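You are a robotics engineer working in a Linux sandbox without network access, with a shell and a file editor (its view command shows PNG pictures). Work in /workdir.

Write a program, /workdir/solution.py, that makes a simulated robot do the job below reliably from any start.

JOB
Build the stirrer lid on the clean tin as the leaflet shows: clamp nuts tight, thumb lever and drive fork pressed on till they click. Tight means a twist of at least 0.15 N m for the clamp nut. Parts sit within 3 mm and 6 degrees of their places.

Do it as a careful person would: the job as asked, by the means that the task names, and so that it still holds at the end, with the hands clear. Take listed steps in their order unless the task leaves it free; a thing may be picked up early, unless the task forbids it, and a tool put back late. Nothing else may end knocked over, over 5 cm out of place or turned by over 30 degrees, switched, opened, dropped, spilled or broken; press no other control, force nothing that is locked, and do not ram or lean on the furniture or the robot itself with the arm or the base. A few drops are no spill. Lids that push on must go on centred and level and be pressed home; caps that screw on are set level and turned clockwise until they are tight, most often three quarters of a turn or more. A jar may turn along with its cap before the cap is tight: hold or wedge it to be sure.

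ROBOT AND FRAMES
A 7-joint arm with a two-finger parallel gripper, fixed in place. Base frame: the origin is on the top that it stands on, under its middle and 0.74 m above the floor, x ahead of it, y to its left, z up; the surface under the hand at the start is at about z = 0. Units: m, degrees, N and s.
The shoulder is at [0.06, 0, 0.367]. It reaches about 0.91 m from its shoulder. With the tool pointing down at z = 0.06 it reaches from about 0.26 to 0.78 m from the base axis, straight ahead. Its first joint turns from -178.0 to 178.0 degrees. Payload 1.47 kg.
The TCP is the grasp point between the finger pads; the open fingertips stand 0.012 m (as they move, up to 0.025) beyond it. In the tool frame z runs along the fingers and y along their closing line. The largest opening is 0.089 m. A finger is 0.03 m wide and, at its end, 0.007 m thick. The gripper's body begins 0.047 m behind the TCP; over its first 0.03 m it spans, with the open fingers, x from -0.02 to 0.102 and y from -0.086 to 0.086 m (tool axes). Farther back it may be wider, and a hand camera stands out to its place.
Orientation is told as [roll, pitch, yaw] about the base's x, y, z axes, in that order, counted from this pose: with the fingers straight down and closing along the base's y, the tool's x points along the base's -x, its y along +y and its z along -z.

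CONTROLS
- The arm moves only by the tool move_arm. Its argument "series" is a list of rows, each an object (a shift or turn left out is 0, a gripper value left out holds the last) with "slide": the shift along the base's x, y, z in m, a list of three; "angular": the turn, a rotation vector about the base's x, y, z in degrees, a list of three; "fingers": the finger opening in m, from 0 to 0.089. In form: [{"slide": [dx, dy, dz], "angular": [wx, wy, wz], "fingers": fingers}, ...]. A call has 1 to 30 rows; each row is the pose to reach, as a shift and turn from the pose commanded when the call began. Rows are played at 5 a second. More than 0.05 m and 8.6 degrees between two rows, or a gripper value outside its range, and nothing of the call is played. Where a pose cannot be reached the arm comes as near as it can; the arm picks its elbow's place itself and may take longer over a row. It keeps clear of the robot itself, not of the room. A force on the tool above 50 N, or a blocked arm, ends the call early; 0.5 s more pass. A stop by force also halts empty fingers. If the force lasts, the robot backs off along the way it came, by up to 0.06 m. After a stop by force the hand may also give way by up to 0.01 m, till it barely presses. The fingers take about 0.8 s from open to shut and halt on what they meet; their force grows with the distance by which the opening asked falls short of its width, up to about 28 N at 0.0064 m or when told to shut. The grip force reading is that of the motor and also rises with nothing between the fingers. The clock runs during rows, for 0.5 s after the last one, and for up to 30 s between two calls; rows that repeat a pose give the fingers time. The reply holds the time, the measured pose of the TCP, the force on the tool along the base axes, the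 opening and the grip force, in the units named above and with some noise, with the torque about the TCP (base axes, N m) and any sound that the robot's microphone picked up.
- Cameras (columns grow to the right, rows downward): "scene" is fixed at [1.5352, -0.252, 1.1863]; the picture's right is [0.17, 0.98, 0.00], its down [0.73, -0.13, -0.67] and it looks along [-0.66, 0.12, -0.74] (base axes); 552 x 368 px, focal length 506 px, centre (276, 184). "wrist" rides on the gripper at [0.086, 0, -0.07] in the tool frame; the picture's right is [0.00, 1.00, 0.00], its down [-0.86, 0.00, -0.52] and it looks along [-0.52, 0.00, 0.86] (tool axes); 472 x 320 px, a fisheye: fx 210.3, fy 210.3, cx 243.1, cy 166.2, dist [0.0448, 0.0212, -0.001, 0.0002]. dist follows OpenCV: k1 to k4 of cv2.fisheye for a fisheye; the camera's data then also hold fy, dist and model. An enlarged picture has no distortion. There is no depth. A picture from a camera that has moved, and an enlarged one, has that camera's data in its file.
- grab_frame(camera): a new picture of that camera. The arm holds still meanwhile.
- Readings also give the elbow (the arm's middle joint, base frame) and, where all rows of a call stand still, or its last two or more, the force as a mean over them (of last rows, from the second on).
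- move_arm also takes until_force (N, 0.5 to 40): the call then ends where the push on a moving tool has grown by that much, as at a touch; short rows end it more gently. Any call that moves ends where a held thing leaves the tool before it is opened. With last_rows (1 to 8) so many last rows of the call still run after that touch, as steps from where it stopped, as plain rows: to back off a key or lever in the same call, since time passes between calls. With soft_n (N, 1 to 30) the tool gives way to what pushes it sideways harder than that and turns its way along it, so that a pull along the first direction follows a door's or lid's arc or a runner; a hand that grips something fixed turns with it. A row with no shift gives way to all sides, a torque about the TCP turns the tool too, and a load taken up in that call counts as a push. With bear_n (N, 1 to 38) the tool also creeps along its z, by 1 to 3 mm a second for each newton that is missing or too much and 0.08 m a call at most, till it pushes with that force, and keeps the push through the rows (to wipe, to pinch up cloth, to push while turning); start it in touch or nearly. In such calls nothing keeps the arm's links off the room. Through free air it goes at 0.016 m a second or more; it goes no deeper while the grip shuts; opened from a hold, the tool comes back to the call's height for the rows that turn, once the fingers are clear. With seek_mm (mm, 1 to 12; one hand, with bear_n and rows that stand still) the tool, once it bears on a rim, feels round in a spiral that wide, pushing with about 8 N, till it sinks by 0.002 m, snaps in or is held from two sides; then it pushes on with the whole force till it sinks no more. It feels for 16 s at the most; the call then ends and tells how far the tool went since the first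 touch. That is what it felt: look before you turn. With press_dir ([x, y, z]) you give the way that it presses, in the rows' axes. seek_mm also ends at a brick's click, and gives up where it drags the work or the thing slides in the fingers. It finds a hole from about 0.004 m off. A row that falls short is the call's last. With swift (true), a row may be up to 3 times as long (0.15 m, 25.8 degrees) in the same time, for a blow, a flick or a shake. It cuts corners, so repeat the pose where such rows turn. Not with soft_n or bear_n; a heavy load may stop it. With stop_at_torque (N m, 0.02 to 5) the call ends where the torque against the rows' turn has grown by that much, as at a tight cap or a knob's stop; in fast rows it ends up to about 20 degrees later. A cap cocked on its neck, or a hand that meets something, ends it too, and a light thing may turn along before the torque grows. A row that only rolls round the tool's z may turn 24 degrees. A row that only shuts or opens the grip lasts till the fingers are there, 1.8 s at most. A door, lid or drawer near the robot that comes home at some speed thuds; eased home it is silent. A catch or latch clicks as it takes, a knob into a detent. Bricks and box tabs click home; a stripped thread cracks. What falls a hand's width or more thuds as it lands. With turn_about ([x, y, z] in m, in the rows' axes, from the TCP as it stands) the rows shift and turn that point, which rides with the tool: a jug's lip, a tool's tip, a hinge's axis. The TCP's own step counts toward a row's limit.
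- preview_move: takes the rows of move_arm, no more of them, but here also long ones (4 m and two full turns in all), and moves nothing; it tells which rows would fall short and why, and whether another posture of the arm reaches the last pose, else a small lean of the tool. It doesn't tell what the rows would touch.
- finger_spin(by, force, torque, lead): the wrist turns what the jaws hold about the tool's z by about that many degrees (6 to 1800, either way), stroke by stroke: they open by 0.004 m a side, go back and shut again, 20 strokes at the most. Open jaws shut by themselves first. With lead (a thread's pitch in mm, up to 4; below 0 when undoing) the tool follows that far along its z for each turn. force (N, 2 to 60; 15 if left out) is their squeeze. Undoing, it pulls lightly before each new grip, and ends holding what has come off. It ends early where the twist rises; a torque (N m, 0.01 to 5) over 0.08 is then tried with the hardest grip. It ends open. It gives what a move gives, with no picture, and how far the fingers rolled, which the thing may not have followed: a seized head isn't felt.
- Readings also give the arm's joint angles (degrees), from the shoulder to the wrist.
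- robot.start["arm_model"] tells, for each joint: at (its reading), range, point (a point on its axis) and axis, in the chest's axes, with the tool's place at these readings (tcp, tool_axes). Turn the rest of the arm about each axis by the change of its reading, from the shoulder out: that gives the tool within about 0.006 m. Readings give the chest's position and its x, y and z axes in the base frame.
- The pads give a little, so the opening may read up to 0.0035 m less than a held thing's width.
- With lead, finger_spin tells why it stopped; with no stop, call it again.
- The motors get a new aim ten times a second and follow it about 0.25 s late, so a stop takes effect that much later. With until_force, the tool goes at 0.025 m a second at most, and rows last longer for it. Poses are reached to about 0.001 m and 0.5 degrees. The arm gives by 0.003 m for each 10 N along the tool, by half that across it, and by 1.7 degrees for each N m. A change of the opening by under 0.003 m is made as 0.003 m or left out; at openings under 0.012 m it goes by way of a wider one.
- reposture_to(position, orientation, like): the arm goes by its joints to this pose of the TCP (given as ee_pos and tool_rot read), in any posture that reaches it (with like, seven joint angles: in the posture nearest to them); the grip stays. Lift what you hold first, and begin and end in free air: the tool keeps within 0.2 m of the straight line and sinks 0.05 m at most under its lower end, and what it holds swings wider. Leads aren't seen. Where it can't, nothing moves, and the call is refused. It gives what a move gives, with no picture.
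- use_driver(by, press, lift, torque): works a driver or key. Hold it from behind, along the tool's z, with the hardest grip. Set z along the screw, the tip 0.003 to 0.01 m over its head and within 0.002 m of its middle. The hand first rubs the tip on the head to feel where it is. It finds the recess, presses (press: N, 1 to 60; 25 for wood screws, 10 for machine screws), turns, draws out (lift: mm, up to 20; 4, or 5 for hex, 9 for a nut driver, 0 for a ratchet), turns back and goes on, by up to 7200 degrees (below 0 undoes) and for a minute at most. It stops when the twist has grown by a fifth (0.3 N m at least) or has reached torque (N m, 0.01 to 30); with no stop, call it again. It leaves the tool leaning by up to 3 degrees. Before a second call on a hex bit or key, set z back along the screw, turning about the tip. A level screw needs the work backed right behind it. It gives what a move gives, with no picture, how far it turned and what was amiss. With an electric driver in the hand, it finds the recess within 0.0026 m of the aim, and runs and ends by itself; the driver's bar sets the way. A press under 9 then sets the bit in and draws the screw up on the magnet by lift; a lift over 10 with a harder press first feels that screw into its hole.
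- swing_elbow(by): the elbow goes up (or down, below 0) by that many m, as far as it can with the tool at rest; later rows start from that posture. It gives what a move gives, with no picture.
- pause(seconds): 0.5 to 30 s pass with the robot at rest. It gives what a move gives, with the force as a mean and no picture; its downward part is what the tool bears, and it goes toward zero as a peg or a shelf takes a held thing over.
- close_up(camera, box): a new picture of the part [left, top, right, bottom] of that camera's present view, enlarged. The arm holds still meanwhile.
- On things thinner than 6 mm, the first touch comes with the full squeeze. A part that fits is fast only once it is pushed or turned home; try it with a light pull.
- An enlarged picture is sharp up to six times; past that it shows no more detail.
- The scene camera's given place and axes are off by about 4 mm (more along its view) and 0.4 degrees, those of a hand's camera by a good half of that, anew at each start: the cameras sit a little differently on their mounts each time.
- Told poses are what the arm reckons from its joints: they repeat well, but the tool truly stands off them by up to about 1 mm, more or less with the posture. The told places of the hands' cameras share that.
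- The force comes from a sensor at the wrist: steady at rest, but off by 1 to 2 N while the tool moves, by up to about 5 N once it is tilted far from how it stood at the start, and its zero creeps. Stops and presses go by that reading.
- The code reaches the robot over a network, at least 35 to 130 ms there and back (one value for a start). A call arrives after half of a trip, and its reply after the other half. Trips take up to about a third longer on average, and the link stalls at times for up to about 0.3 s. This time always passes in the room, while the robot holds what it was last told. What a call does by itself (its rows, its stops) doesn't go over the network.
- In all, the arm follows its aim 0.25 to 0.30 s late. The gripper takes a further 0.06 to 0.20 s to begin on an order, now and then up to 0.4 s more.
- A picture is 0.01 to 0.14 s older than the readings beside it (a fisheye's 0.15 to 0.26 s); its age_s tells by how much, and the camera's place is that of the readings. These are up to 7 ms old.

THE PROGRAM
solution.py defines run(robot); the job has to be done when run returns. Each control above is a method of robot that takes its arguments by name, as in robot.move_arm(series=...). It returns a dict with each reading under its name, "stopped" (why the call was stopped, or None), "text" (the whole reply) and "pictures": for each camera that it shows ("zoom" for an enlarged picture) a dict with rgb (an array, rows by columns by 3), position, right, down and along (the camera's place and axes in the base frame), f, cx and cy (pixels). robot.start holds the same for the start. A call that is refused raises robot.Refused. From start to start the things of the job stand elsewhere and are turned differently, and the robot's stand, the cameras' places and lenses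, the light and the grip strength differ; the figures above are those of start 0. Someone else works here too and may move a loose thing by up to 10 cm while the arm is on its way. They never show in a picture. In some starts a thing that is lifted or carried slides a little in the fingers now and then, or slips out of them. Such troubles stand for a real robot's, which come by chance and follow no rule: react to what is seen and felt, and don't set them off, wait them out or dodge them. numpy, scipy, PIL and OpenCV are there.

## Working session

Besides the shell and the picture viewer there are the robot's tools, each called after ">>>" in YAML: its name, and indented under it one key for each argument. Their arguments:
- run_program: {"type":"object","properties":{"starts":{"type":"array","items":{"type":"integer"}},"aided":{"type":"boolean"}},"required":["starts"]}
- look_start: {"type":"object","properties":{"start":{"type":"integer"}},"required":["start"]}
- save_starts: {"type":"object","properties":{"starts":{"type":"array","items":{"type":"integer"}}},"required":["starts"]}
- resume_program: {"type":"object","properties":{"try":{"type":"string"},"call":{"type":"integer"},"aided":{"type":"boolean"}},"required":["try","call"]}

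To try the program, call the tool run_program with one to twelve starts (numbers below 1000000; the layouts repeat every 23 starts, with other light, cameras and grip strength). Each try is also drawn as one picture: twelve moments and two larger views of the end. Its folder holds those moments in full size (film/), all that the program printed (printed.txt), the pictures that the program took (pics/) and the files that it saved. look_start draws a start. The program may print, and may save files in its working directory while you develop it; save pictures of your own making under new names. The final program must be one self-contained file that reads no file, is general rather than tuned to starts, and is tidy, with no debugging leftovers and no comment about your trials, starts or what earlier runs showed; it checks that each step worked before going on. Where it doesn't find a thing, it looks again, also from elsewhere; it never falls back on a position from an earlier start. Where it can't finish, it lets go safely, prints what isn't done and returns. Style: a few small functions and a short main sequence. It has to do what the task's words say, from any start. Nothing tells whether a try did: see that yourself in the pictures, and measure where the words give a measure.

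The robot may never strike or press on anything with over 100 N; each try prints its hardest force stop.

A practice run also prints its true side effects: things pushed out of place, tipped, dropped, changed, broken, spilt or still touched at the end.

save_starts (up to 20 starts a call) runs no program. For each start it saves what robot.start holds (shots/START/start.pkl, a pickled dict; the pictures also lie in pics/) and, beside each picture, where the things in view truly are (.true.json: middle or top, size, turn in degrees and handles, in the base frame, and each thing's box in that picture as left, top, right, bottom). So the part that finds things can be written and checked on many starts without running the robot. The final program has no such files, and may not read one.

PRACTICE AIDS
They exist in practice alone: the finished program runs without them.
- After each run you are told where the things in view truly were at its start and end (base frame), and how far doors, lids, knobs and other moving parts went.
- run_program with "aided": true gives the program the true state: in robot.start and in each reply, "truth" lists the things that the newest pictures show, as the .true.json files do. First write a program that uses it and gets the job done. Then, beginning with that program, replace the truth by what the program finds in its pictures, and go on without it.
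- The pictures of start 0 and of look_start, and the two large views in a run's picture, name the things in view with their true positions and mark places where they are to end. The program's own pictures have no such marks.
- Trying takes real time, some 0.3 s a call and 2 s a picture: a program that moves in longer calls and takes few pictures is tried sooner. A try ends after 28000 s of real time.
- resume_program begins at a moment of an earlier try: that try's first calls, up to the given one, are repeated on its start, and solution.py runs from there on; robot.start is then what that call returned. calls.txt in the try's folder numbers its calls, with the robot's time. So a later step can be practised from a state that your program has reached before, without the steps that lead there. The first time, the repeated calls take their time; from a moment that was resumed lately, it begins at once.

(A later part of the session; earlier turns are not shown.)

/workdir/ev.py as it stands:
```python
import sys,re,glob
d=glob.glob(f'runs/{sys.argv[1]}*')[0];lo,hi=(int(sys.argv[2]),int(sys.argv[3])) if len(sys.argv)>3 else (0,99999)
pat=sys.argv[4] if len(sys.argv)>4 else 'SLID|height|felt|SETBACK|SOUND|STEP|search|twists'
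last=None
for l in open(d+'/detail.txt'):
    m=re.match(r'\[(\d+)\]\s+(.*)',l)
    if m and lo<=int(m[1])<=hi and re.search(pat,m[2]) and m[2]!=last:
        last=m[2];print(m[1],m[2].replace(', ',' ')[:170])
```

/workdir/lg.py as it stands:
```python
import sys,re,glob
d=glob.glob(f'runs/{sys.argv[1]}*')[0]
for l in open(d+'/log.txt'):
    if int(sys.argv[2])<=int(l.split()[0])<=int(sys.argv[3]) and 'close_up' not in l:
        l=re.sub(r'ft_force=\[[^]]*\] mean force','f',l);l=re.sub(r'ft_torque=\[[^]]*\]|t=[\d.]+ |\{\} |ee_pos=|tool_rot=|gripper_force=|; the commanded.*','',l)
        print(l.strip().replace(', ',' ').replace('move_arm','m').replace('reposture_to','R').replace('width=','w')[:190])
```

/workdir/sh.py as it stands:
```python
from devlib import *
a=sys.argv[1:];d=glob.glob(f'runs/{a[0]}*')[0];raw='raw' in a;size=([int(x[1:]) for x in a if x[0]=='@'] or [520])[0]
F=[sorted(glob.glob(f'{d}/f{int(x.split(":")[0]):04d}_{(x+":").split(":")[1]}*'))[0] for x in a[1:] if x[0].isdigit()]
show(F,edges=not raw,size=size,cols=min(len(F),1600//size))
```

```bash
cd /workdir && python3 lg.py 022_start0 372 415; python3 ev.py 022_start0 371 420 'plan|SETBACK|line'; tail -25 runs/022_start0/detail.txt | cut -c1-200
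```

```text
372 R rows=0 [513.1 -119.8 361.0] [0.0 0.2 160.2] ft_force=[-0.3 -0.2 0.4]  w23.1 0.1
373 R rows=0 [437.1 -188.2 360.1] [0.1 39.0 136.7] ft_force=[0.5 0.1 0.1]  w23.1 0.0
374 R rows=0 [496.4 -139.1 260.0] [-16.1 34.0 135.2] ft_force=[0.3 0.0 0.2]  w23.1 0.0
375 R rows=0 [437.5 -188.0 162.6] [-0.2 38.9 136.2] ft_force=[0.0 0.0 0.2]  w23.1 0.0
376 m rows=5 [438.1 -188.1 79.8] [-0.1 39.0 136.3] f=[0.55 0.01 -0.13]  w23.1 0.0
378 m rows=4 [436.4 -187.6 60.4] [-0.1 39.0 136.8] f=[0.23 -0.05 0.16]  w23.1 0.1
380 m rows=4 [437.6 -189.1 42.9] [-0.1 39.0 136.8] f=[0.21 -0.16 -0.01]  w23.1 0.0
381 m {'until_force': 5} rows=7 [437.5 -187.9 35.6] [0.2 38.6 136.9] f=[0.14 -0.11 0.24]  w23.1 0.1
382 m rows=1 [437.5 -187.9 34.6] [0.2 38.6 136.9] f=[0.2 -0.21 0.22]  w16.1 27.8
385 m rows=7 [437.5 -187.9 59.8] [0.2 38.6 136.9] f=[0.38 0.0 0.05]  w16.1 27.6
386 m rows=6 [437.0 -188.3 155.8] [0.2 38.6 136.9] f=[-0.07 -0.3 0.25]  w16.1 28.0
387 R rows=0 [410.2 -210.3 62.4] [-0.1 38.7 139.6] ft_force=[0.4 0.1 0.0]  w16.1 28.0
388 m rows=3 [410.0 -210.1 60.0] [-0.1 38.7 139.6] f=[0.27 -0.1 0.0]  w16.1 28.3
391 m rows=4 [409.7 -210.2 39.9] [0.3 38.2 139.8] f=[0.48 -0.3 0.12]  w16.1 27.9
392 m {'until_force': 3} rows=14 [410.8 -210.8 34.7] [-0.3 38.0 139.9] ft_force=[0.3 -0.2 0.5]  w16.1 28.0 STOP stopped in row 11: the force on the tool changed by as much as was asked
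393 m rows=1 [410.8 -210.9 34.8] [0.0 37.6 140.1] f=[0.36 -0.07 0.39]  w23.1 0.1
394 m rows=6 [410.2 -211.2 64.5] [0.0 37.6 140.1] f=[0.33 0.05 0.25]  w23.1 0.0
395 m rows=3 [410.1 -211.2 78.8] [0.0 37.6 140.1] f=[0.12 0.08 0.34]  w23.1 0.1
396 R rows=0 [411.6 -212.5 80.3] [0.0 26.2 140.0] ft_force=[0.2 0.0 0.0]  w23.1 0.1
397 m rows=3 [411.6 -212.5 80.2] [0.0 26.2 140.0] f=[0.3 0.02 0.09]  w23.1 0.1
399 m rows=4 [411.8 -212.2 61.0] [0.1 26.1 140.5] f=[0.1 -0.17 0.08]  w23.1 0.1
401 m rows=4 [412.1 -214.2 43.8] [-0.1 25.7 140.0] f=[0.46 -0.1 0.07]  w23.1 0.1
402 m {'until_force': 5} rows=7 [412.4 -213.6 35.2] [-0.1 25.7 140.0] f=[0.13 -0.12 0.11]  w23.1 0.0
403 m rows=1 [412.4 -213.7 35.3] [-0.1 25.7 140.5] f=[0.41 -0.18 0.21]  w16.1 28.0
406 m rows=7 [412.7 -213.4 60.3] [-0.1 25.7 140.5] f=[0.16 -0.06 -0.06]  w16.1 27.4
407 m rows=3 [412.6 -213.4 63.4] [-0.1 25.7 140.5] f=[0.18 -0.11 0.07]  w16.1 28.1
409 m rows=7 [413.3 -213.7 199.9] [-0.1 25.7 140.5] f=[0.28 -0.01 0.15]  w16.1 28.4
410 R rows=0 [525.7 -165.5 185.9] [3.2 10.8 170.9] ft_force=[-1.4 -3.0 1.4]  w17.5 27.9 STOP the force on the tool passed its limit at 76 N (the readings are from after the stop)
411 pause {'seconds': 1} rows=0 [525.6 -166.0 185.5] [2.5 11.1 170.4] f=[-1.04 -2.84 0.57]  w17.5 27.7
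412 m rows=4 [526.4 -163.3 227.6] [2.4 11.2 170.4] f=[0.1 0.11 0.17]  w17.5 27.7
413 R rows=0 [460.9 -213.5 197.6] [3.8 15.9 152.9] ft_force=[0.0 0.1 0.1]  w17.5 28.2
414 R rows=0 [412.2 -212.4 199.7] [0.0 25.4 140.2] ft_force=[0.5 0.2 0.0]  w17.5 28.3
371 plan clamp [249.0 95.5 6.6] c3.1 w16 t-26/0 to[574.5 -99.3 139.4] at[2.6 0.0 29.5]
371 plan clamp [447.4 -197.3 6.2] c2.5 w16 t39/13 to[574.5 -99.3 139.4] at[-7.3 0.0 30.4]
378 line  left[-0.7 0.5 -0.2] f[0.2 -0.0 0.2] w23.1  
380 line  left[0.4 -0.8 0.1] f[0.2 -0.2 -0.0] w23.1  
381 line 5 left[0.3 0.4 0.8] f[0.1 -0.1 0.2] w23.1  
385 line  left[0.0 0.0 -0.8] f[0.4 0.0 0.0] w16.1  
386 line  left[-0.5 -0.4 0.2] f[-0.1 -0.3 0.2] w16.1  
386 SETBACK the arm finds no way
391 line  left[-0.4 0.6 -0.3] f[0.5 -0.3 0.1] w16.1  
392 line 3 left[0.7 -0.0 2.5] f[0.3 -0.2 0.5] w16.1 stopped in row 11: the force o 
394 line  left[-0.6 -0.4 -0.2] f[0.3 0.0 0.2] w23.1  
394 plan clamp [249.0 95.5 6.6] c3.3 w16 t-32/-7 to[574.5 -99.3 139.4] at[6.5 0.0 30.5]
394 plan clamp [420.0 -220.0 6.8] c1.0 w16 t26/0 to[574.5 -99.3 139.4] at[-2.6 0.0 30.5]
399 line  left[-0.4 0.9 -0.4] f[0.1 -0.2 0.1] w23.1  
401 line  left[-0.1 -1.0 0.4] f[0.5 -0.1 0.1] w23.1  
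402 line 5 left[0.2 -0.4 -0.2] f[0.1 -0.1 0.1] w23.1  
409 line  left[0.7 -0.3 -0.1] f[0.3 -0.0 0.2] w16.1  
411 SETBACK the arm stopped: the force on the tool passed its limit at 76 N (the readings are from after the stop); the commanded pose is now the measured one
412 line  left[0.7 2.2 -1.1] f[0.1 0.1 0.2] w17.5  
417 line  left[0.4 0.5 -0.5] f[0.3 0.0 0.1] w17.5  
420 line  left[-0.6 -0.6 0.7] f[0.4 -0.2 -0.1] w17.5  
[1198] SETBACK the arm finds no way
[1201]    slid [0.0, -0.2, -0.3, -0.0, 0.3, -0.0] 0.72
[1201]   fit nut n1 s0.70 d[-0.6, -0.2, -0.1] r[-0.0, 0.4, -0.1] at[420.4, -220.2, 35.8] hand
[1203]   line 3 left[0.3, -0.2, 3.2] f[0.0, -0.1, 1.2] w21.7 stopped in row 11: the force o 
[1204]   grip 29.0 -> 28.3 0.0N f[0.2, -0.4, 1.0]
[1205]   plan nut [661.3, -25.3, 10.8] c12.3 w22 t5/6 to[550.3, -308.7, 10.9] at[14.5, -0.0, 23.8]
[1205]   plan nut [420.0, -220.0, 10.9] c10.0 w22 t-38/52 to[420.0, -220.0, 0.0] at[-0.7, -0.0, 28.2]
[1207]   grip 30.0 -> 28.3 0.1N f[0.2, -0.4, 0.8]
[1210]   fit nut n1 s0.68 d[0.9, 0.1, 0.0] r[-0.0, -0.0, -0.6] at[420.9, -219.9, 10.9]
[1211]   line  left[-0.4, -0.4, 0.4] f[0.4, -0.3, 0.9] w28.3  
[1212]   fit nut n2 s0.78 d[0.2, -0.1, 0.2] r[-0.0, -0.0, -0.0] at[421.0, -220.0, 11.1]
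[1214]   line 5 left[-0.7, -0.1, -0.1] f[0.2, -0.4, 1.1] w28.3  
[1215]   grip 0.0 -> 21.7 27.6N f[0.2, -0.4, 1.3]
[1216]   fit nut n1 s0.68 d[0.4, 1.1, -0.0] r[0.0, -0.0, -0.1] at[419.9, -220.8, 11.1] hand
[1217]   line  left[0.7, 0.5, 0.1] f[0.1, -0.3, 0.6] w21.7  
[1218]   line  left[-0.5, -0.8, -0.4] f[0.0, -0.4, 0.5] w21.7  
[1218] SETBACK the arm finds no way
[1218] Traceback (most recent call last):
  File "solution.py", line 1440, in steps
    try: persist(b, STEPS[k])
         ~~~~~~~^^^^^^^^^^^^^
  File "solution.py", line 1361, in persist
    raise Setback(f"the {step.part} is not in place")
<run_path>.Setback: the nut is not in place
```

```bash
cd /workdir && python3 lg.py 022_start2 205 292; python3 ev.py 022_start2 200 292 'INSPECT|push|height|SLID'
```

```text
205 m {'until_force': 4} rows=12 [530.6 -36.6 222.1] [-0.8 0.1 149.4] ft_force=[-0.2 0.6 -0.4]  w20.1 27.6 STOP stopped in row 10: the force on the tool changed by as much as was asked
206 m rows=1 [530.7 -36.6 222.1] [-0.9 0.1 149.4] f=[-0.02 0.55 -0.47]  w27.0 0.2
207 m rows=6 [530.1 -36.7 252.0] [-0.9 0.1 149.4] f=[-0.15 0.54 -0.6]  w27.0 0.1
208 m rows=3 [530.6 -36.3 261.0] [-0.9 0.1 149.4] f=[0.04 0.64 -0.42]  w27.0 0.2
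209 R rows=0 [518.6 -28.8 273.9] [-0.3 0.2 160.1] ft_force=[-0.1 0.5 -0.3]  w27.0 0.1
210 m rows=3 [518.8 -29.0 273.7] [-0.3 0.1 160.0] f=[-0.15 0.42 -0.52]  w27.0 0.1
212 R rows=0 [526.5 -44.6 273.2] [-0.1 -15.2 79.7] ft_force=[0.0 1.1 -1.0]  w27.0 0.0
213 m rows=3 [526.3 -44.7 273.4] [-0.1 -15.2 79.9] f=[0.01 0.82 -0.84]  w27.0 0.0
215 m rows=1 [526.3 -44.7 273.3] [-0.1 -15.2 79.9] f=[0.0 0.83 -0.86]  w14.1 0.0
216 R rows=0 [530.0 -37.5 262.6] [-0.6 -0.9 134.3] ft_force=[-0.1 0.7 -0.8]  w14.1 0.1
217 m rows=3 [530.3 -37.9 257.1] [-0.6 -1.0 134.1] f=[-0.17 0.64 -0.67]  w14.1 0.1
218 m {'until_force': 4} rows=17 [531.3 -38.2 231.6] [-0.6 -1.0 134.1] ft_force=[0.3 0.4 -0.2]  w14.1 0.1 STOP stopped in row 16: the force on the tool changed by as much as was asked
219 m rows=5 [530.8 -38.0 231.0] [-0.7 -1.0 134.2] f=[-0.28 1.16 2.44]  w14.1 0.6
220 m rows=5 [530.9 -38.0 230.9] [-0.8 -0.9 134.2] f=[0.01 1.04 4.38]  w14.1 0.6
221 m rows=5 [531.6 -38.0 229.7] [-0.8 -0.8 134.1] f=[0.1 1.08 4.93]  w14.1 0.9
222 m rows=5 [532.4 -38.3 229.0] [-0.9 -0.6 134.1] f=[0.75 0.3 7.78]  w14.1 1.3
223 m rows=5 [531.1 -37.9 225.5] [-1.0 -0.9 134.3] f=[-0.93 1.78 6.26]  w15.6 0.1
224 m rows=5 [532.1 -37.1 225.4] [-0.9 -1.0 134.4] f=[-2.26 1.73 10.08]  w13.3 1.2
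225 m rows=5 [532.0 -37.1 225.4] [-0.9 -1.0 134.4] f=[-2.18 1.59 11.57]  w13.3 1.3
226 m rows=5 [532.4 -37.0 225.3] [-0.9 -1.0 134.3] f=[-3.95 1.87 15.23]  w14.1 2.3
227 m rows=5 [532.4 -37.0 225.1] [-1.1 -0.9 134.4] f=[-4.15 2.19 18.18]  w14.1 3.0
228 m rows=5 [532.6 -36.8 225.0] [-1.2 -0.8 134.4] f=[-5.01 2.4 21.65]  w14.8 4.5
229 m rows=5 [532.9 -36.2 223.7] [-1.4 -0.4 134.5] f=[-4.38 2.78 23.55]  w17.9 9.2
230 m rows=5 [532.7 -36.7 225.1] [-1.5 -0.4 134.5] f=[-6.41 2.94 28.0]  w13.3 6.0
231 m rows=5 [532.8 -36.5 225.0] [-1.5 -0.3 134.4] f=[-7.48 1.78 31.33]  w13.7 6.3
232 m rows=5 [532.7 -36.5 225.0] [-1.6 -0.2 134.4] f=[-7.47 1.98 34.18]  w13.7 7.2
233 m rows=5 [533.4 -35.4 222.7] [-1.8 0.0 134.4] f=[-4.21 3.16 32.84]  w20.9 17.4
234 m rows=5 [532.6 -36.8 224.8] [-2.1 -0.2 134.3] f=[-10.0 2.31 40.26]  w12.9 28.2
235 m rows=3 [532.4 -36.6 225.7] [-0.3 -0.9 134.3] f=[0.98 0.96 3.16]  w12.9 0.0 STOP stopped in row 3: the held thing left the tool
236 m rows=3 [532.1 -36.6 252.4] [-0.3 -0.9 134.3] f=[-0.16 0.69 -0.39]  w12.5 0.1
237 R rows=0 [521.1 -25.6 269.3] [-0.1 0.0 140.1] ft_force=[0.0 0.5 -0.7]  w12.5 0.2
238 m rows=3 [521.4 -25.7 269.4] [-0.1 0.0 140.0] f=[-0.02 0.58 -0.81]  w12.5 0.1
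240 R rows=0 [523.1 -43.9 269.7] [0.2 -15.1 59.7] ft_force=[0.0 0.8 -0.9]  w12.5 0.1
241 m rows=3 [523.2 -43.4 269.6] [0.2 -15.0 59.9] f=[0.04 0.91 -0.95]  w12.5 0.0
243 R rows=0 [530.9 -38.1 259.9] [-0.6 -1.1 133.9] ft_force=[-0.5 0.5 -0.6]  w12.5 0.0
244 m rows=3 [530.7 -38.1 257.4] [-0.6 -1.1 133.7] f=[0.08 0.53 -0.51]  w12.5 0.1
245 m {'until_force': 4} rows=17 [531.4 -38.1 226.4] [-0.6 -1.1 133.7] ft_force=[0.5 0.5 -0.1]  w12.9 0.0 STOP stopped in row 17: the force on the tool changed by as much as was asked
246 m rows=5 [531.3 -38.2 226.3] [-0.8 -1.1 133.7] f=[0.38 0.8 2.9]  w12.5 0.1
247 m rows=5 [531.6 -38.0 226.1] [-0.9 -1.0 133.7] f=[-0.37 1.46 6.17]  w12.9 0.1
248 m rows=5 [532.4 -37.1 225.8] [-1.0 -1.0 133.8] f=[-0.31 2.1 7.47]  w12.9 0.2
249 m rows=5 [533.0 -36.8 225.4] [-1.1 -0.9 133.8] f=[-1.76 2.78 11.45]  w13.7 1.6
250 m rows=5 [533.0 -36.6 225.3] [-1.1 -0.8 133.8] f=[-2.01 1.9 14.3]  w14.1 2.2
251 m rows=5 [533.4 -36.6 225.1] [-1.1 -0.8 133.7] f=[-3.77 2.03 18.06]  w14.8 4.0
252 m rows=5 [533.3 -36.6 225.0] [-1.2 -0.7 133.7] f=[-3.39 2.17 19.37]  w14.8 4.3
253 m rows=5 [533.1 -36.7 225.2] [-1.3 -0.5 133.7] f=[-3.89 2.54 21.71]  w13.3 13.4
254 m rows=5 [533.2 -36.8 225.3] [-1.3 -0.7 133.6] f=[-8.22 1.95 28.12]  w12.5 8.6
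255 m rows=5 [533.1 -36.8 225.4] [-1.4 -0.6 133.7] f=[-8.24 1.57 31.7]  w12.2 7.4
256 m rows=5 [533.0 -36.8 225.4] [-1.5 -0.5 133.7] f=[-8.05 1.84 34.54]  w12.2 7.0
257 m rows=5 [533.1 -36.7 225.3] [-1.5 -0.5 133.7] f=[-9.67 2.1 38.2]  w12.2 7.6
258 m rows=5 [532.8 -36.8 225.0] [-1.6 -0.4 133.7] ft_force=[-0.3 0.8 2.3]  w14.1 0.0 STOP stopped in row 2: the held thing left the tool
259 m rows=4 [532.9 -36.9 260.0] [-1.6 -0.4 133.7] f=[-0.21 0.77 -0.16]  w14.1 0.1
260 R rows=0 [521.6 -25.2 273.0] [0.1 -0.2 140.1] ft_force=[-0.2 0.6 -0.5]  w14.1 0.1
261 m rows=3 [522.0 -25.4 273.1] [0.1 -0.2 140.0] f=[-0.01 0.56 -0.22]  w14.1 0.1
263 R rows=0 [522.8 -43.1 272.4] [0.0 -15.0 59.8] ft_force=[0.2 1.1 -0.5]  w14.1 0.0
264 m rows=3 [523.2 -43.5 272.8] [-0.1 -14.9 59.9] f=[0.01 0.8 -0.46]  w14.1 0.1
266 R rows=0 [531.0 -37.0 260.7] [-0.6 -0.9 134.4] ft_force=[0.0 0.5 -0.3]  w14.1 0.1
267 m rows=3 [531.0 -38.0 257.4] [-0.6 -0.9 134.4] f=[-0.21 0.43 -0.27]  w14.1 0.1
268 m {'until_force': 4} rows=17 [531.3 -37.9 226.3] [-0.6 -0.9 134.4] ft_force=[0.1 0.5 0.3]  w14.1 0.3 STOP stopped in row 17: the force on the tool changed by as much as was asked
269 m rows=5 [531.5 -38.0 226.1] [-0.7 -0.8 134.5] f=[0.15 0.62 3.17]  w14.1 0.3
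270 m rows=5 [531.8 -37.6 226.0] [-0.9 -0.8 134.5] f=[-0.74 1.34 6.34]  w14.1 0.1
271 m rows=5 [532.7 -36.6 225.5] [-1.0 -0.7 134.5] f=[0.0 1.8 7.44]  w14.4 0.2
272 m rows=5 [533.5 -36.4 224.5] [-1.3 -0.7 134.8] f=[-0.99 2.4 10.52]  w16.0 1.3
273 m rows=5 [533.5 -36.3 222.8] [-1.2 -0.7 134.8] f=[-0.57 1.47 11.37]  w17.1 8.1
274 m rows=5 [534.0 -36.0 223.1] [-1.4 -0.5 134.4] f=[0.79 1.79 11.48]  w15.6 14.0
275 m rows=5 [534.1 -36.3 223.2] [-1.4 -0.5 134.4] f=[-1.37 1.94 15.48]  w15.6 14.3
276 m rows=5 [534.5 -36.4 223.2] [-1.2 -0.7 134.4] f=[-4.45 1.97 21.12]  w15.6 16.8
277 m rows=5 [534.5 -36.4 223.2] [-1.2 -0.6 134.4] f=[-5.47 1.55 24.25]  w15.6 16.5
278 m rows=5 [534.5 -36.4 223.2] [-1.2 -0.6 134.4] f=[-5.54 1.18 26.23]  w15.6 16.7
279 m rows=5 [534.5 -36.4 223.2] [-1.3 -0.5 134.4] f=[-5.66 1.42 29.19]  w15.6 16.8
280 m rows=5 [534.7 -36.5 223.2] [-1.3 -0.5 134.4] f=[-7.19 1.6 32.85]  w15.6 16.3
281 m rows=5 [534.7 -36.5 223.2] [-1.5 -0.2 134.5] f=[-6.83 1.89 35.67]  w15.6 16.2
282 m rows=5 [534.7 -36.6 223.1] [-1.6 -0.1 134.5] f=[-6.87 2.18 38.6]  w15.6 16.1
283 m rows=5 [534.9 -36.5 223.1] [-1.6 -0.1 134.5] f=[-8.28 0.92 42.04]  w15.6 16.2
284 m rows=3 [534.4 -36.1 224.3] [-0.6 -1.0 134.4] f=[-0.02 0.49 1.51]  w14.1 0.1 STOP stopped in row 3: the held thing left the tool
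285 m rows=3 [534.3 -35.9 251.2] [-0.7 -0.9 134.4] f=[-0.21 0.44 -0.09]  w14.1 0.0
286 R rows=0 [521.5 -24.5 268.6] [0.1 0.1 140.2] ft_force=[-0.1 0.6 -0.4]  w14.1 0.0
287 m rows=3 [521.7 -24.8 268.6] [0.1 0.0 140.1] f=[-0.21 0.38 -0.43]  w14.1 0.0
289 R rows=0 [522.9 -43.3 268.7] [0.0 -15.0 59.9] ft_force=[-0.2 0.4 -0.6]  w14.1 0.0
290 m rows=3 [523.0 -43.1 268.7] [0.0 -14.9 60.1] f=[-0.17 0.64 -0.64]  w14.1 0.0
292 R rows=0 [523.3 -43.1 280.9] [-0.1 -14.9 60.0] ft_force=[-0.4 0.9 -0.3]  w14.1 0.1
205 height 0.5
214 INSPECT seal [1.0 0.3 35.6 0.1 0.1 0.2] 0.83
219 push [0.5 0.1 32.9] [-0.1 0.5 3.1]
220 push [0.6 0.1 32.8] [0.2 0.4 5.0]
221 push [1.3 0.1 31.6] [0.3 0.4 5.6]
222 push [2.1 -0.2 30.9] [0.9 -0.3 8.5]
223 push [0.8 0.2 27.4] [-0.8 1.1 6.9]
224 push [1.8 1.0 27.3] [-2.1 1.1 10.8]
225 push [1.7 1.0 27.3] [-2.0 1.0 12.2]
226 push [2.1 1.1 27.2] [-3.8 1.2 15.9]
227 push [2.1 1.1 27.0] [-4.0 1.5 18.8]
228 push [2.3 1.3 26.9] [-4.8 1.8 22.3]
229 push [2.6 1.9 25.6] [-4.2 2.1 24.2]
230 push [2.4 1.4 27.0] [-6.2 2.3 28.7]
231 push [2.5 1.6 26.9] [-7.3 1.1 32.0]
232 push [2.4 1.6 26.9] [-7.3 1.3 34.8]
233 push [3.1 2.7 24.6] [-4.0 2.5 33.5]
234 push [2.3 1.3 26.7] [-9.8 1.7 40.9]
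242 INSPECT seal [0.5 1.2 33.6 2.0 0.6 -0.2] 0.43
246 push [0.6 -0.4 28.1] [0.3 0.3 3.4]
247 push [0.9 -0.2 27.9] [-0.4 0.9 6.7]
248 push [1.7 0.7 27.6] [-0.4 1.6 8.0]
249 push [2.3 1.0 27.2] [-1.8 2.2 12.0]
250 push [2.3 1.2 27.1] [-2.1 1.4 14.8]
251 push [2.7 1.2 26.9] [-3.8 1.5 18.6]
252 push [2.6 1.2 26.8] [-3.5 1.6 19.9]
253 push [2.4 1.1 27.0] [-4.0 2.0 22.2]
254 push [2.5 1.0 27.1] [-8.3 1.4 28.6]
255 push [2.4 1.0 27.2] [-8.3 1.0 32.2]
256 push [2.3 1.0 27.2] [-8.1 1.3 35.0]
257 push [2.4 1.1 27.1] [-9.8 1.6 38.7]
265 INSPECT seal [0.2 2.0 33.5 4.2 0.7 -0.9] 0.4
269 push [0.8 -0.4 28.0] [0.4 0.2 3.4]
270 push [1.1 -0.0 27.9] [-0.5 0.9 6.6]
271 push [2.0 1.0 27.4] [0.2 1.4 7.7]
272 push [2.8 1.2 26.4] [-0.8 2.0 10.8]
273 push [2.8 1.3 24.7] [-0.4 1.0 11.6]
274 push [3.3 1.6 25.0] [1.0 1.4 11.8]
275 push [3.4 1.3 25.1] [-1.2 1.5 15.8]
276 push [3.8 1.2 25.1] [-4.2 1.5 21.4]
277 push [3.8 1.2 25.1] [-5.3 1.1 24.5]
278 push [3.8 1.2 25.1] [-5.3 0.8 26.5]
279 push [3.8 1.2 25.1] [-5.4 1.0 29.5]
280 push [4.0 1.1 25.1] [-7.0 1.2 33.1]
281 push [4.0 1.1 25.1] [-6.6 1.5 35.9]
282 push [4.0 1.0 25.0] [-6.7 1.8 38.9]
283 push [4.2 1.1 25.0] [-8.1 0.5 42.3]
291 INSPECT seal [-0.3 -2.4 0.3 -3.1 -0.0 -0.1] 0.3
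```

```bash
cd /workdir && ls runs/022_start2 | grep -E 'f0(19|2)' | tr '\n' ' '; ./py sh.py 022_start2 200:lid 203:lid 214:lid 242:lid 265:lid 291:lid raw; python3 ev.py 022_start2 123 215 'fit|INSPECT|height'
```

```text
f0197_lid.pkl f0197_seal.pkl f0200_lid.pkl f0200_seal.pkl f0203_lid.pkl f0203_seal.pkl f0214_lid.pkl f0214_seal.pkl f0242_lid.pkl f0242_seal.pkl f0265_lid.pkl f0265_seal.pkl f0291_lid.pkl 123 fit jig n2 s0.43 d[-0.2 0.1 0.1] r[0.0 0.0 0.1] at[523.6 -29.6 75.1]
123 INSPECT paddle [-0.4 -1.9 -0.7 0.3 -0.2 -0.5] 0.44
130 fit lid n1 s0.70 d[-2.4 1.9 0.2] r[-0.0 -0.0 -0.3] at[837.0 -286.9 26.7]
135 fit lid n2 s0.75 d[0.0 -0.1 0.3] r[0.0 -0.0 -0.1] at[837.0 -287.0 27.0]
142 fit lid n1 s0.71 d[0.2 0.6 0.0] r[0.1 -0.1 0.6] at[837.0 -287.8 27.7] hand
153 fit jig n1 s0.10 d[-0.2 0.3 -0.1] r[-0.0 0.0 0.5] at[523.4 -29.3 74.9]
153 fit lid n1 s0.70 d[-1.2 -0.7 -0.2] r[-0.1 -0.5 1.1] at[489.2 -25.6 247.3] hand
158 fit jig n2 s0.00 d[0.0 0.0 0.0] r[0.0 -0.0 0.0] at[523.4 -29.3 74.9]
158 fit lid n1 s0.71 d[0.3 -0.1 -0.1] r[-0.1 -0.1 0.2] at[511.9 -17.5 247.5] hand
163 fit jig n3 s0.06 d[-0.1 -0.2 -0.0] r[-0.0 0.0 -0.1] at[523.2 -29.5 74.9]
163 fit lid n1 s0.72 d[-0.4 -0.4 -0.0] r[-0.1 0.2 0.1] at[512.0 -18.7 233.0] hand
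167 height 0.8
177 fit jig n2 s0.41 d[0.1 0.3 -0.0] r[0.0 0.1 -0.2] at[523.3 -29.2 74.9]
177 INSPECT lid [0.9 -1.2 0.3 -0.5 -0.9 -0.4] 0.49
182 fit seal n1 s0.81 d[-2.2 1.8 0.1] r[0.0 0.0 -6.3] at[596.5 -225.5 7.1]
184 fit seal n2 s0.85 d[0.2 0.0 0.4] r[0.0 0.1 -3.7] at[596.7 -225.5 7.5]
188 fit seal n1 s0.78 d[0.2 1.2 -0.0] r[0.0 -0.4 0.0] at[595.7 -226.4 7.7] hand
197 fit lid n1 s0.52 d[-0.8 -1.1 -0.0] r[-0.0 0.0 -0.0] at[511.7 -18.1 153.3]
197 fit seal n1 s0.77 d[-0.2 0.1 -0.0] r[0.0 -0.2 0.0] at[518.4 -57.1 229.2] hand
200 fit lid n2 s0.66 d[-0.2 -0.3 0.0] r[-0.0 -0.0 -0.3] at[511.5 -18.4 153.3]
200 fit seal n1 s0.80 d[0.6 0.0 -0.0] r[0.0 -0.3 -0.0] at[529.6 -37.0 228.7] hand
203 fit lid n3 s0.68 d[-0.0 -0.0 0.0] r[-0.0 -0.0 0.0] at[511.4 -18.4 153.3]
203 fit seal n1 s0.77 d[-0.2 -0.1 -0.0] r[0.0 -0.0 0.0] at[530.4 -37.3 214.1] hand
205 height 0.5
214 fit lid n2 s0.60 d[0.5 -0.2 0.1] r[-0.0 -0.0 0.0] at[512.0 -18.6 153.4]
214 INSPECT seal [1.0 0.3 35.6 0.1 0.1 0.2] 0.83
214 fit seal n2 s0.83 d[0.0 -0.0 0.0] r[-0.0 -0.0 -0.0] at[531.3 -37.9 201.7]
```

View /workdir/tmp/a.png

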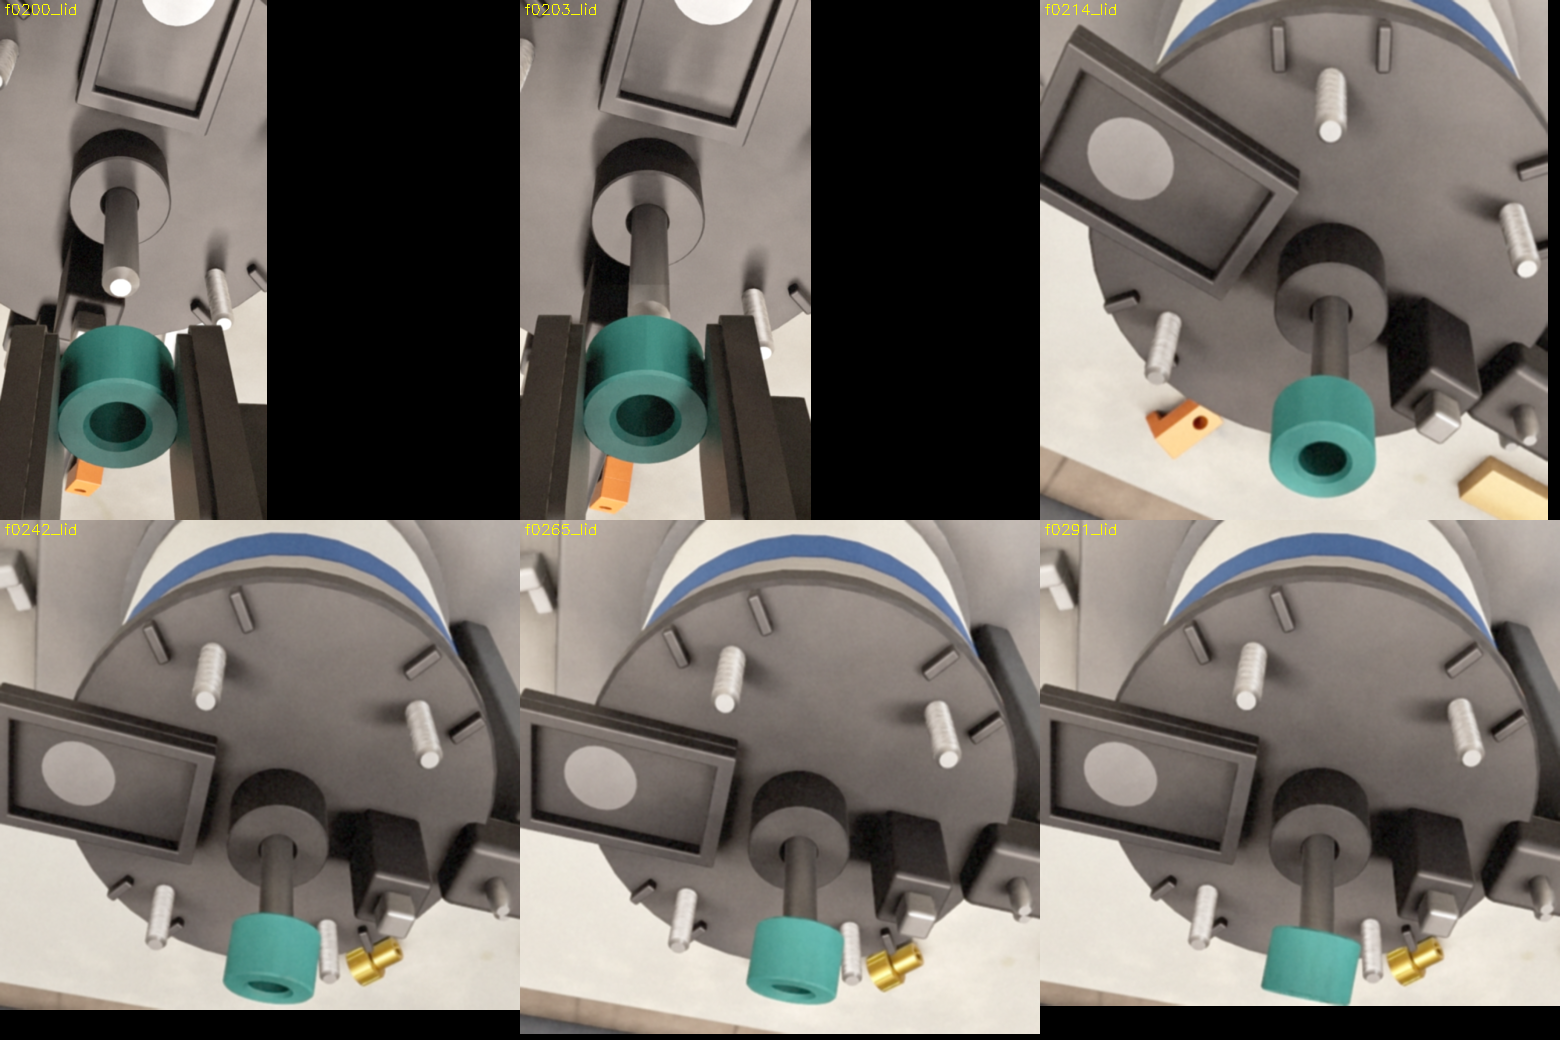

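```bash
cd /workdir && for d in runs/0*; do f=$d/solution.py; [ -f $f ] && echo "$d $(grep -h 'Step("seal"' $f | cut -c1-150)"; done | awk '{k=$0; sub(/^[^ ]* /,"",k); if(k!=l) print; l=k}'; ls runs | tr '\n' ' '; python3 lg.py 022_start0 198 260 | cut -c1-130
```

```text
runs/009_start10          Step("seal", "lid", pose(Z * 32.5), 41),
runs/015_start10          Step("seal", "lid", pose(Z * 32.5), 38, press_seal),
runs/018_start10          Step("seal", "lid", pose(Z * 32.5), 38, 34, press_seal),
runs/022_start0 SEALING = Step("seal", "lid", pose(Z * 32.5), 38, 34, partial(press, top=14, opening=13.5, yaw=0))
002_start0 003_start2 004_start2 005_start1 005_start6 006_start1 006_start6 007_start10 008_start0 008_start1 008_start10 008_start11 008_start2 008_start3 008_start4 008_start5 008_start6 008_start7 008_start8 008_start9 009_start10 010_start10 011_start10 012_start10 013_start10 014_start10 015_start10 016_start10 017_start10 018_start10 019_start10 020_start10 021_start10 022_start0 022_start1 022_start2 200 m rows=4 [529.4 -106.1 234.6] [-0.1 0.5 149.9] f=[0.21 0.01 0.01]  w19.9 27.5
203 m rows=3 [530.0 -106.1 227.5] [-0.1 0.5 149.9] f=[0.21 0.15 0.08]  w19.9 27.7
204 m {'until_force': 4} rows=12 [529.7 -105.9 218.7] [-0.1 0.5 149.9] ft_force=[0.3 0.1 -0.1]  w19.9 27.9 STOP stopped in row 11:
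205 m rows=1 [529.8 -106.0 218.8] [-0.1 0.5 149.9] f=[0.29 0.09 0.14]  w26.9 0.1
206 m rows=6 [529.8 -105.9 249.3] [-0.1 0.5 149.9] f=[0.3 0.09 0.25]  w26.9 0.1
207 m rows=3 [530.3 -106.1 257.3] [-0.1 0.5 149.9] f=[0.11 0.1 0.35]  w26.9 0.0
208 R rows=0 [515.7 -101.3 271.9] [0.0 0.3 159.8] ft_force=[0.2 0.0 0.4]  w26.9 0.1
209 m rows=3 [515.7 -101.2 272.0] [0.0 0.2 159.8] f=[0.12 0.0 0.37]  w26.9 0.1
211 R rows=0 [523.5 -117.1 271.3] [0.1 -15.1 80.1] ft_force=[0.2 0.2 0.0]  w26.9 0.1
212 m rows=3 [523.5 -117.2 271.3] [0.1 -15.1 80.1] f=[0.04 0.16 0.12]  w26.9 0.0
214 m rows=1 [523.5 -117.2 271.3] [0.1 -15.1 80.1] f=[0.02 0.19 0.16]  w14.0 0.1
215 R rows=0 [530.4 -107.2 257.0] [0.0 0.0 135.4] ft_force=[-0.2 0.3 -0.1]  w14.0 0.0
216 m rows=3 [530.5 -107.1 255.7] [0.0 -0.1 135.2] f=[0.11 0.05 0.23]  w14.0 0.1
217 m {'until_force': 4} rows=17 [531.0 -107.3 228.9] [0.0 -0.1 135.2] ft_force=[0.1 0.0 0.2]  w14.0 0.0 STOP stopped in row 16: t
218 m rows=5 [530.6 -107.2 228.5] [0.0 -0.1 135.2] f=[-0.65 0.35 2.7]  w14.0 0.1
219 m rows=5 [530.8 -107.7 228.2] [-0.1 0.1 135.2] f=[-0.07 0.2 4.9]  w14.0 0.1
220 m rows=5 [531.0 -107.5 227.3] [-0.1 0.1 135.2] f=[-0.78 0.48 6.76]  w14.0 0.3
221 m rows=5 [531.0 -107.3 226.1] [-0.1 0.1 135.2] f=[-1.4 0.54 8.58]  w14.0 0.3
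222 m rows=5 [531.2 -107.3 224.5] [-0.2 0.2 135.2] f=[-1.23 0.68 9.3]  w14.0 0.1
223 m rows=5 [531.0 -107.4 222.4] [-0.2 0.2 135.2] f=[-1.73 0.65 9.67]  w14.0 0.0
224 m rows=5 [530.9 -107.3 220.4] [-0.2 0.2 135.2] f=[-1.13 0.49 9.34]  w14.0 0.0
225 m rows=5 [530.9 -107.2 219.1] [-0.2 0.2 135.2] f=[-0.41 0.33 8.9]  w14.0 0.0
226 m rows=5 [531.0 -107.3 216.6] [-0.2 0.2 135.2] f=[0.0 0.16 8.88]  w14.0 0.0
227 m rows=5 [531.0 -107.3 214.6] [-0.2 0.2 135.2] f=[-0.01 0.09 8.94]  w14.0 0.0
228 m rows=5 [530.9 -107.4 212.8] [-0.2 0.3 135.2] f=[0.0 0.23 8.95]  w14.0 0.0
229 m rows=5 [531.0 -107.3 210.4] [-0.2 0.3 135.2] f=[-0.35 0.29 9.09]  w14.0 0.1
230 m rows=5 [530.9 -107.0 209.0] [-0.2 0.3 135.2] f=[-0.34 0.18 8.9]  w14.0 0.1
231 m rows=5 [531.1 -107.2 206.1] [-0.2 0.2 135.2] f=[-0.47 0.35 8.91]  w14.0 0.1
232 m rows=5 [531.0 -107.3 205.0] [-0.2 0.2 135.2] f=[-0.42 0.45 9.03]  w14.0 0.0
233 m rows=5 [530.8 -107.2 202.8] [-0.2 0.2 135.2] f=[-0.41 0.39 9.06]  w14.0 0.0
234 m rows=5 [530.9 -107.4 200.8] [-0.2 0.2 135.2] f=[-0.59 0.46 9.16]  w14.0 0.1
235 m rows=5 [531.1 -107.1 198.7] [-0.2 0.2 135.2] f=[-0.76 0.37 9.23]  w14.0 0.0
236 m rows=5 [531.0 -106.9 197.2] [-0.2 0.2 135.2] f=[-1.39 0.46 10.19]  w14.0 0.1
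237 m rows=5 [531.2 -106.9 197.1] [-0.3 0.2 135.2] f=[-3.6 1.03 14.67]  w14.3 1.4
238 m rows=5 [532.1 -107.5 197.1] [-0.4 0.7 135.2] f=[-1.23 0.61 15.94]  w11.5 0.1
239 m rows=5 [532.3 -107.4 197.3] [-0.2 0.7 135.3] f=[-2.78 1.0 19.51]  w8.4 2.9
240 m rows=3 [531.8 -107.6 197.4] [0.0 0.3 135.3] f=[0.35 0.08 2.08]  w8.0 0.1 STOP stopped in row 3: the held thing left the tool
241 m rows=4 [531.3 -107.5 245.0] [0.0 0.3 135.3] f=[-0.12 0.19 0.42]  w13.6 0.0
242 R rows=0 [524.1 -104.7 255.0] [0.0 0.3 139.9] ft_force=[-0.1 0.1 0.0]  w13.6 0.0
243 m rows=3 [524.4 -104.5 255.0] [0.0 0.2 139.9] f=[0.11 0.1 -0.02]  w13.6 0.0
245 R rows=0 [525.9 -122.6 254.9] [-0.2 -15.0 59.8] ft_force=[0.0 0.1 0.0]  w13.6 0.0
246 m rows=3 [525.9 -122.4 254.9] [-0.2 -15.0 60.0] f=[0.04 0.07 0.08]  w13.6 0.1
248 R rows=0 [530.9 -106.9 256.2] [0.0 0.1 135.3] ft_force=[0.2 -0.1 0.3]  w13.6 0.0
249 m rows=3 [530.8 -107.2 256.2] [-0.1 0.1 135.1] f=[0.16 -0.06 0.21]  w13.6 0.0
250 m {'until_force': 4} rows=17 [530.9 -107.3 221.7] [0.0 0.1 135.1] ft_force=[0.1 0.2 0.3]  w13.6 0.0
251 m {'until_force': 4} rows=16 [531.5 -107.5 197.4] [-0.1 0.1 135.1] ft_force=[-0.3 0.1 1.0]  w13.6 0.2 STOP stopped in row 15: 
252 m rows=5 [531.7 -107.6 197.3] [-0.1 0.1 135.1] f=[-0.74 0.31 4.09]  w13.6 0.0
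253 m rows=5 [532.3 -107.8 197.5] [-0.2 0.2 135.1] f=[-1.81 0.59 7.35]  w13.6 0.2
254 m rows=5 [532.8 -107.8 197.4] [-0.2 0.3 135.1] f=[-3.23 0.95 10.93]  w13.6 1.0
255 m rows=5 [532.8 -107.8 197.3] [-0.3 0.4 135.1] f=[-3.75 1.17 14.2]  w14.0 1.3
256 m rows=5 [533.0 -107.6 197.3] [-0.2 0.4 135.1] f=[-5.66 1.68 17.85]  w14.0 1.9
257 m rows=5 [533.1 -107.5 197.2] [-0.3 0.5 135.1] f=[-5.6 1.82 20.83]  w14.0 1.4
258 m rows=3 [532.7 -107.5 197.6] [-0.2 0.4 135.1] ft_force=[-1.2 0.5 2.1]  w13.6 0.0 STOP stopped in row 1: the force on the tool
259 m rows=4 [532.6 -107.3 245.1] [-0.3 0.5 135.1] f=[-0.04 0.13 0.34]  w13.6 0.1
260 R rows=0 [524.9 -104.4 255.1] [0.0 0.0 140.0] ft_force=[0.1 0.0 0.4]  w13.6 0.2
```

```bash
cd /workdir && grep -n -A22 'def press_seal' runs/018_start10/solution.py; for r in 009 010 011 012 013 014 015; do echo == $r; grep -n 'STEP\|seal' runs/${r}_start10/detail.txt 2>/dev/null | grep -n 'STEP 2\|STEP 3' ; done; python3 ev.py 022_start1 168 243 'push|height|INSP' | head -40
```

```text
1121:def press_seal(bench, thing, goal):
1122-    say("pressed", press(bench, goal, 14, 13.5, 33))
1123-    thing.pose = goal
1124-
1125-
1126-PROBES = [np.zeros(3)] + [carry(turned(Z, 360 * k / n), X * radius) for radius, n in [(1, 6), (2, 12)] for k in range(n)]
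1127-STEPS = [Step("paddle", "jig", pose(Z * 12), 120),
1128-         Step("lid", "jig", pose(Z * 124.5), 70),
1129-         Step("seal", "lid", pose(Z * 32.5), 38, 34, press_seal),
1130-         *[Step("clamp", "lid", T @ pose((44, 0, 14)), 23) for T in STUDS],
1131-         *[Step("nut", "lid", T @ pose((44, 0, 26)), 11, 6) for T in STUDS],
1132-         Step("slide", "lid", pose((-45.6, 0, 20)), 4),
1133-         Step("spring", "lid", pose((61.9, 0, 24)), 11),
1134-         Step("lever", "lid", pose((30, 0, 44)), 9),
1135-         Step("fork", "lid", pose(Z * 62), 11)]
1136-
1137-
1138-def fetch(bench, step):
1139-    """Gets a loose part into the hand so that it can go to its place; tells that place."""
1140-    kind = KINDS[step.part]
1141-    goals = np.array([bench.all(step.seat)[0].pose @ step.place @ turned(Z, 360 * k / kind.fold) for k in range(kind.fold)])
1142-    grasps = grasps_of(kind)
1143-    if step.part == "nut":
== 009
== 010
5:68:[162] STEP 2 seal
== 011
== 012
== 013
== 014
== 015
1:1:[163] STEP 2 seal
9:29:[203] STEP 3 clamp
168 INSPECT lid [-0.4 0.1 -0.7 0.1 -0.1 -0.1] 0.56
197 height 0.0
206 INSPECT seal [0.7 -0.9 34.7 1.1 -0.4 -0.4] 0.81
211 push [0.0 0.1 33.9] [0.0 0.5 1.6]
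212 push [0.3 0.2 33.4] [-1.4 0.5 4.8]
213 push [0.3 0.5 32.1] [-1.4 0.8 6.6]
214 push [0.0 0.4 31.4] [-1.5 0.5 8.0]
215 push [0.4 0.7 29.9] [-2.2 0.9 9.6]
216 push [0.7 0.7 29.4] [-3.2 0.6 11.9]
217 push [0.6 0.7 27.8] [-2.9 0.6 12.7]
218 push [0.7 0.8 26.1] [-3.1 0.7 12.8]
219 push [0.7 0.7 24.0] [-3.0 0.6 12.6]
220 push [0.5 0.8 22.8] [-2.9 0.6 12.5]
221 push [0.3 1.0 20.6] [-0.5 -0.2 11.8]
222 push [0.1 0.8 18.5] [-0.7 0.5 12.1]
223 push [0.3 1.0 16.7] [-0.7 0.6 12.1]
224 push [0.3 0.7 14.6] [-0.4 0.9 12.0]
225 push [0.2 1.2 12.3] [-0.1 -0.5 11.8]
226 push [0.3 1.3 10.0] [-0.1 -0.5 11.8]
227 push [0.2 1.1 8.8] [-0.4 0.9 11.9]
228 push [0.3 1.1 6.8] [-0.7 -0.6 12.1]
229 push [0.2 1.3 4.6] [-0.4 -0.5 11.8]
230 push [0.3 1.0 2.4] [-0.6 0.9 12.1]
231 push [0.3 1.3 0.8] [-0.7 -0.4 13.2]
232 push [0.4 1.3 0.7] [-2.2 -0.5 16.5]
233 push [0.4 1.3 0.7] [-3.6 0.8 20.5]
243 INSPECT seal [1.1 0.2 0.3 1.5 -0.6 -0.0] 0.78
```

```bash
cd /workdir && for r in 009 010 011 012 013; do echo == $r; ls runs/${r}_start10 | grep -v '^f0' | tr '\n' ' '; grep -c . runs/${r}_start10/log.txt; tail -5 runs/${r}_start10/printed.txt | cut -c1-200; done
```

```text
== 009
calls.txt detail.txt film film.png log.txt pics printed.txt solution.py 1
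    for joints in self.way(relief, raised(goal, max(28 - self.room(relief, goal[None])[0], 0))):
                  ~~~~~~~~^^^^^^^^^^^^^^^^^^^^^^^^^^^^^^^^^^^^^^^^^^^^^^^^^^^^^^^^^^^^^^^^^^^^^
  File "solution.py", line 930, in way
    raise Setback("the arm finds no way")
<run_path>.Setback: the arm finds no way
== 010
calls.txt detail.txt film film.png log.txt pics printed.txt solution.py st0.pkl st1.pkl st2.pkl st3.pkl 193
survey 69 93
0 paddle n116 139s s0.53 [-0.1, 1.7, -1.9, 0.4, 0.1, 0.4]
1 lid n162 183s s0.63 [0.5, -0.5, 2.1, 0.0, 0.2, 0.1]
2 seal n193 213s s0.83 [0.6, 0.7, 34.2, 0.0, 0.4, 15.0]
== 011
calls.txt detail.txt film film.png log.txt printed.txt solution.py 13
joint angles: [-38.3, 15.7, 6.4, 124.8, -0.3, 46.0, 13.5]
elbow: [0.1649, -0.0761, 0.6352]
joints allow a turn about the tool's z of: [170.0, -230.0]
chest position: [0.0001, -0.0001, 0.3671]
chest axes: [[1.0, 0.0, 0.0001], [0.0, 1.0, -0.0001], [-0.0001, 0.0001, 1.0]]
== 012
calls.txt detail.txt film film.png log.txt printed.txt solution.py 13
joint angles: [-27.3, 0.2, -3.1, 137.0, 0.5, 41.4, -0.9]
elbow: [0.106, -0.0271, 0.6601]
joints allow a turn about the tool's z of: [170.0, -170.0]
chest position: [0.0001, -0.0001, 0.3671]
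chest axes: [[1.0, 0.0, 0.0002], [0.0, 1.0, -0.0001], [-0.0002, 0.0001, 1.0]]
== 013
calls.txt detail.txt film film.png log.txt pics printed.txt solution.py 37
[1.2, -0.5, -38.4] [-10.6, 5.5, 28.1] 
[1.2, -0.6, -38.5] [-12.6, 6.5, 32.4] 
[1.6, -1.5, -38.4] [-13.4, 7.2, 36.0] 
seal [428.0, -214.3, 160.3, -0.2, -0.2, -44.7]
lid [424.3, -211.4, 125.4, 0.0, 0.1, -45.1]
```

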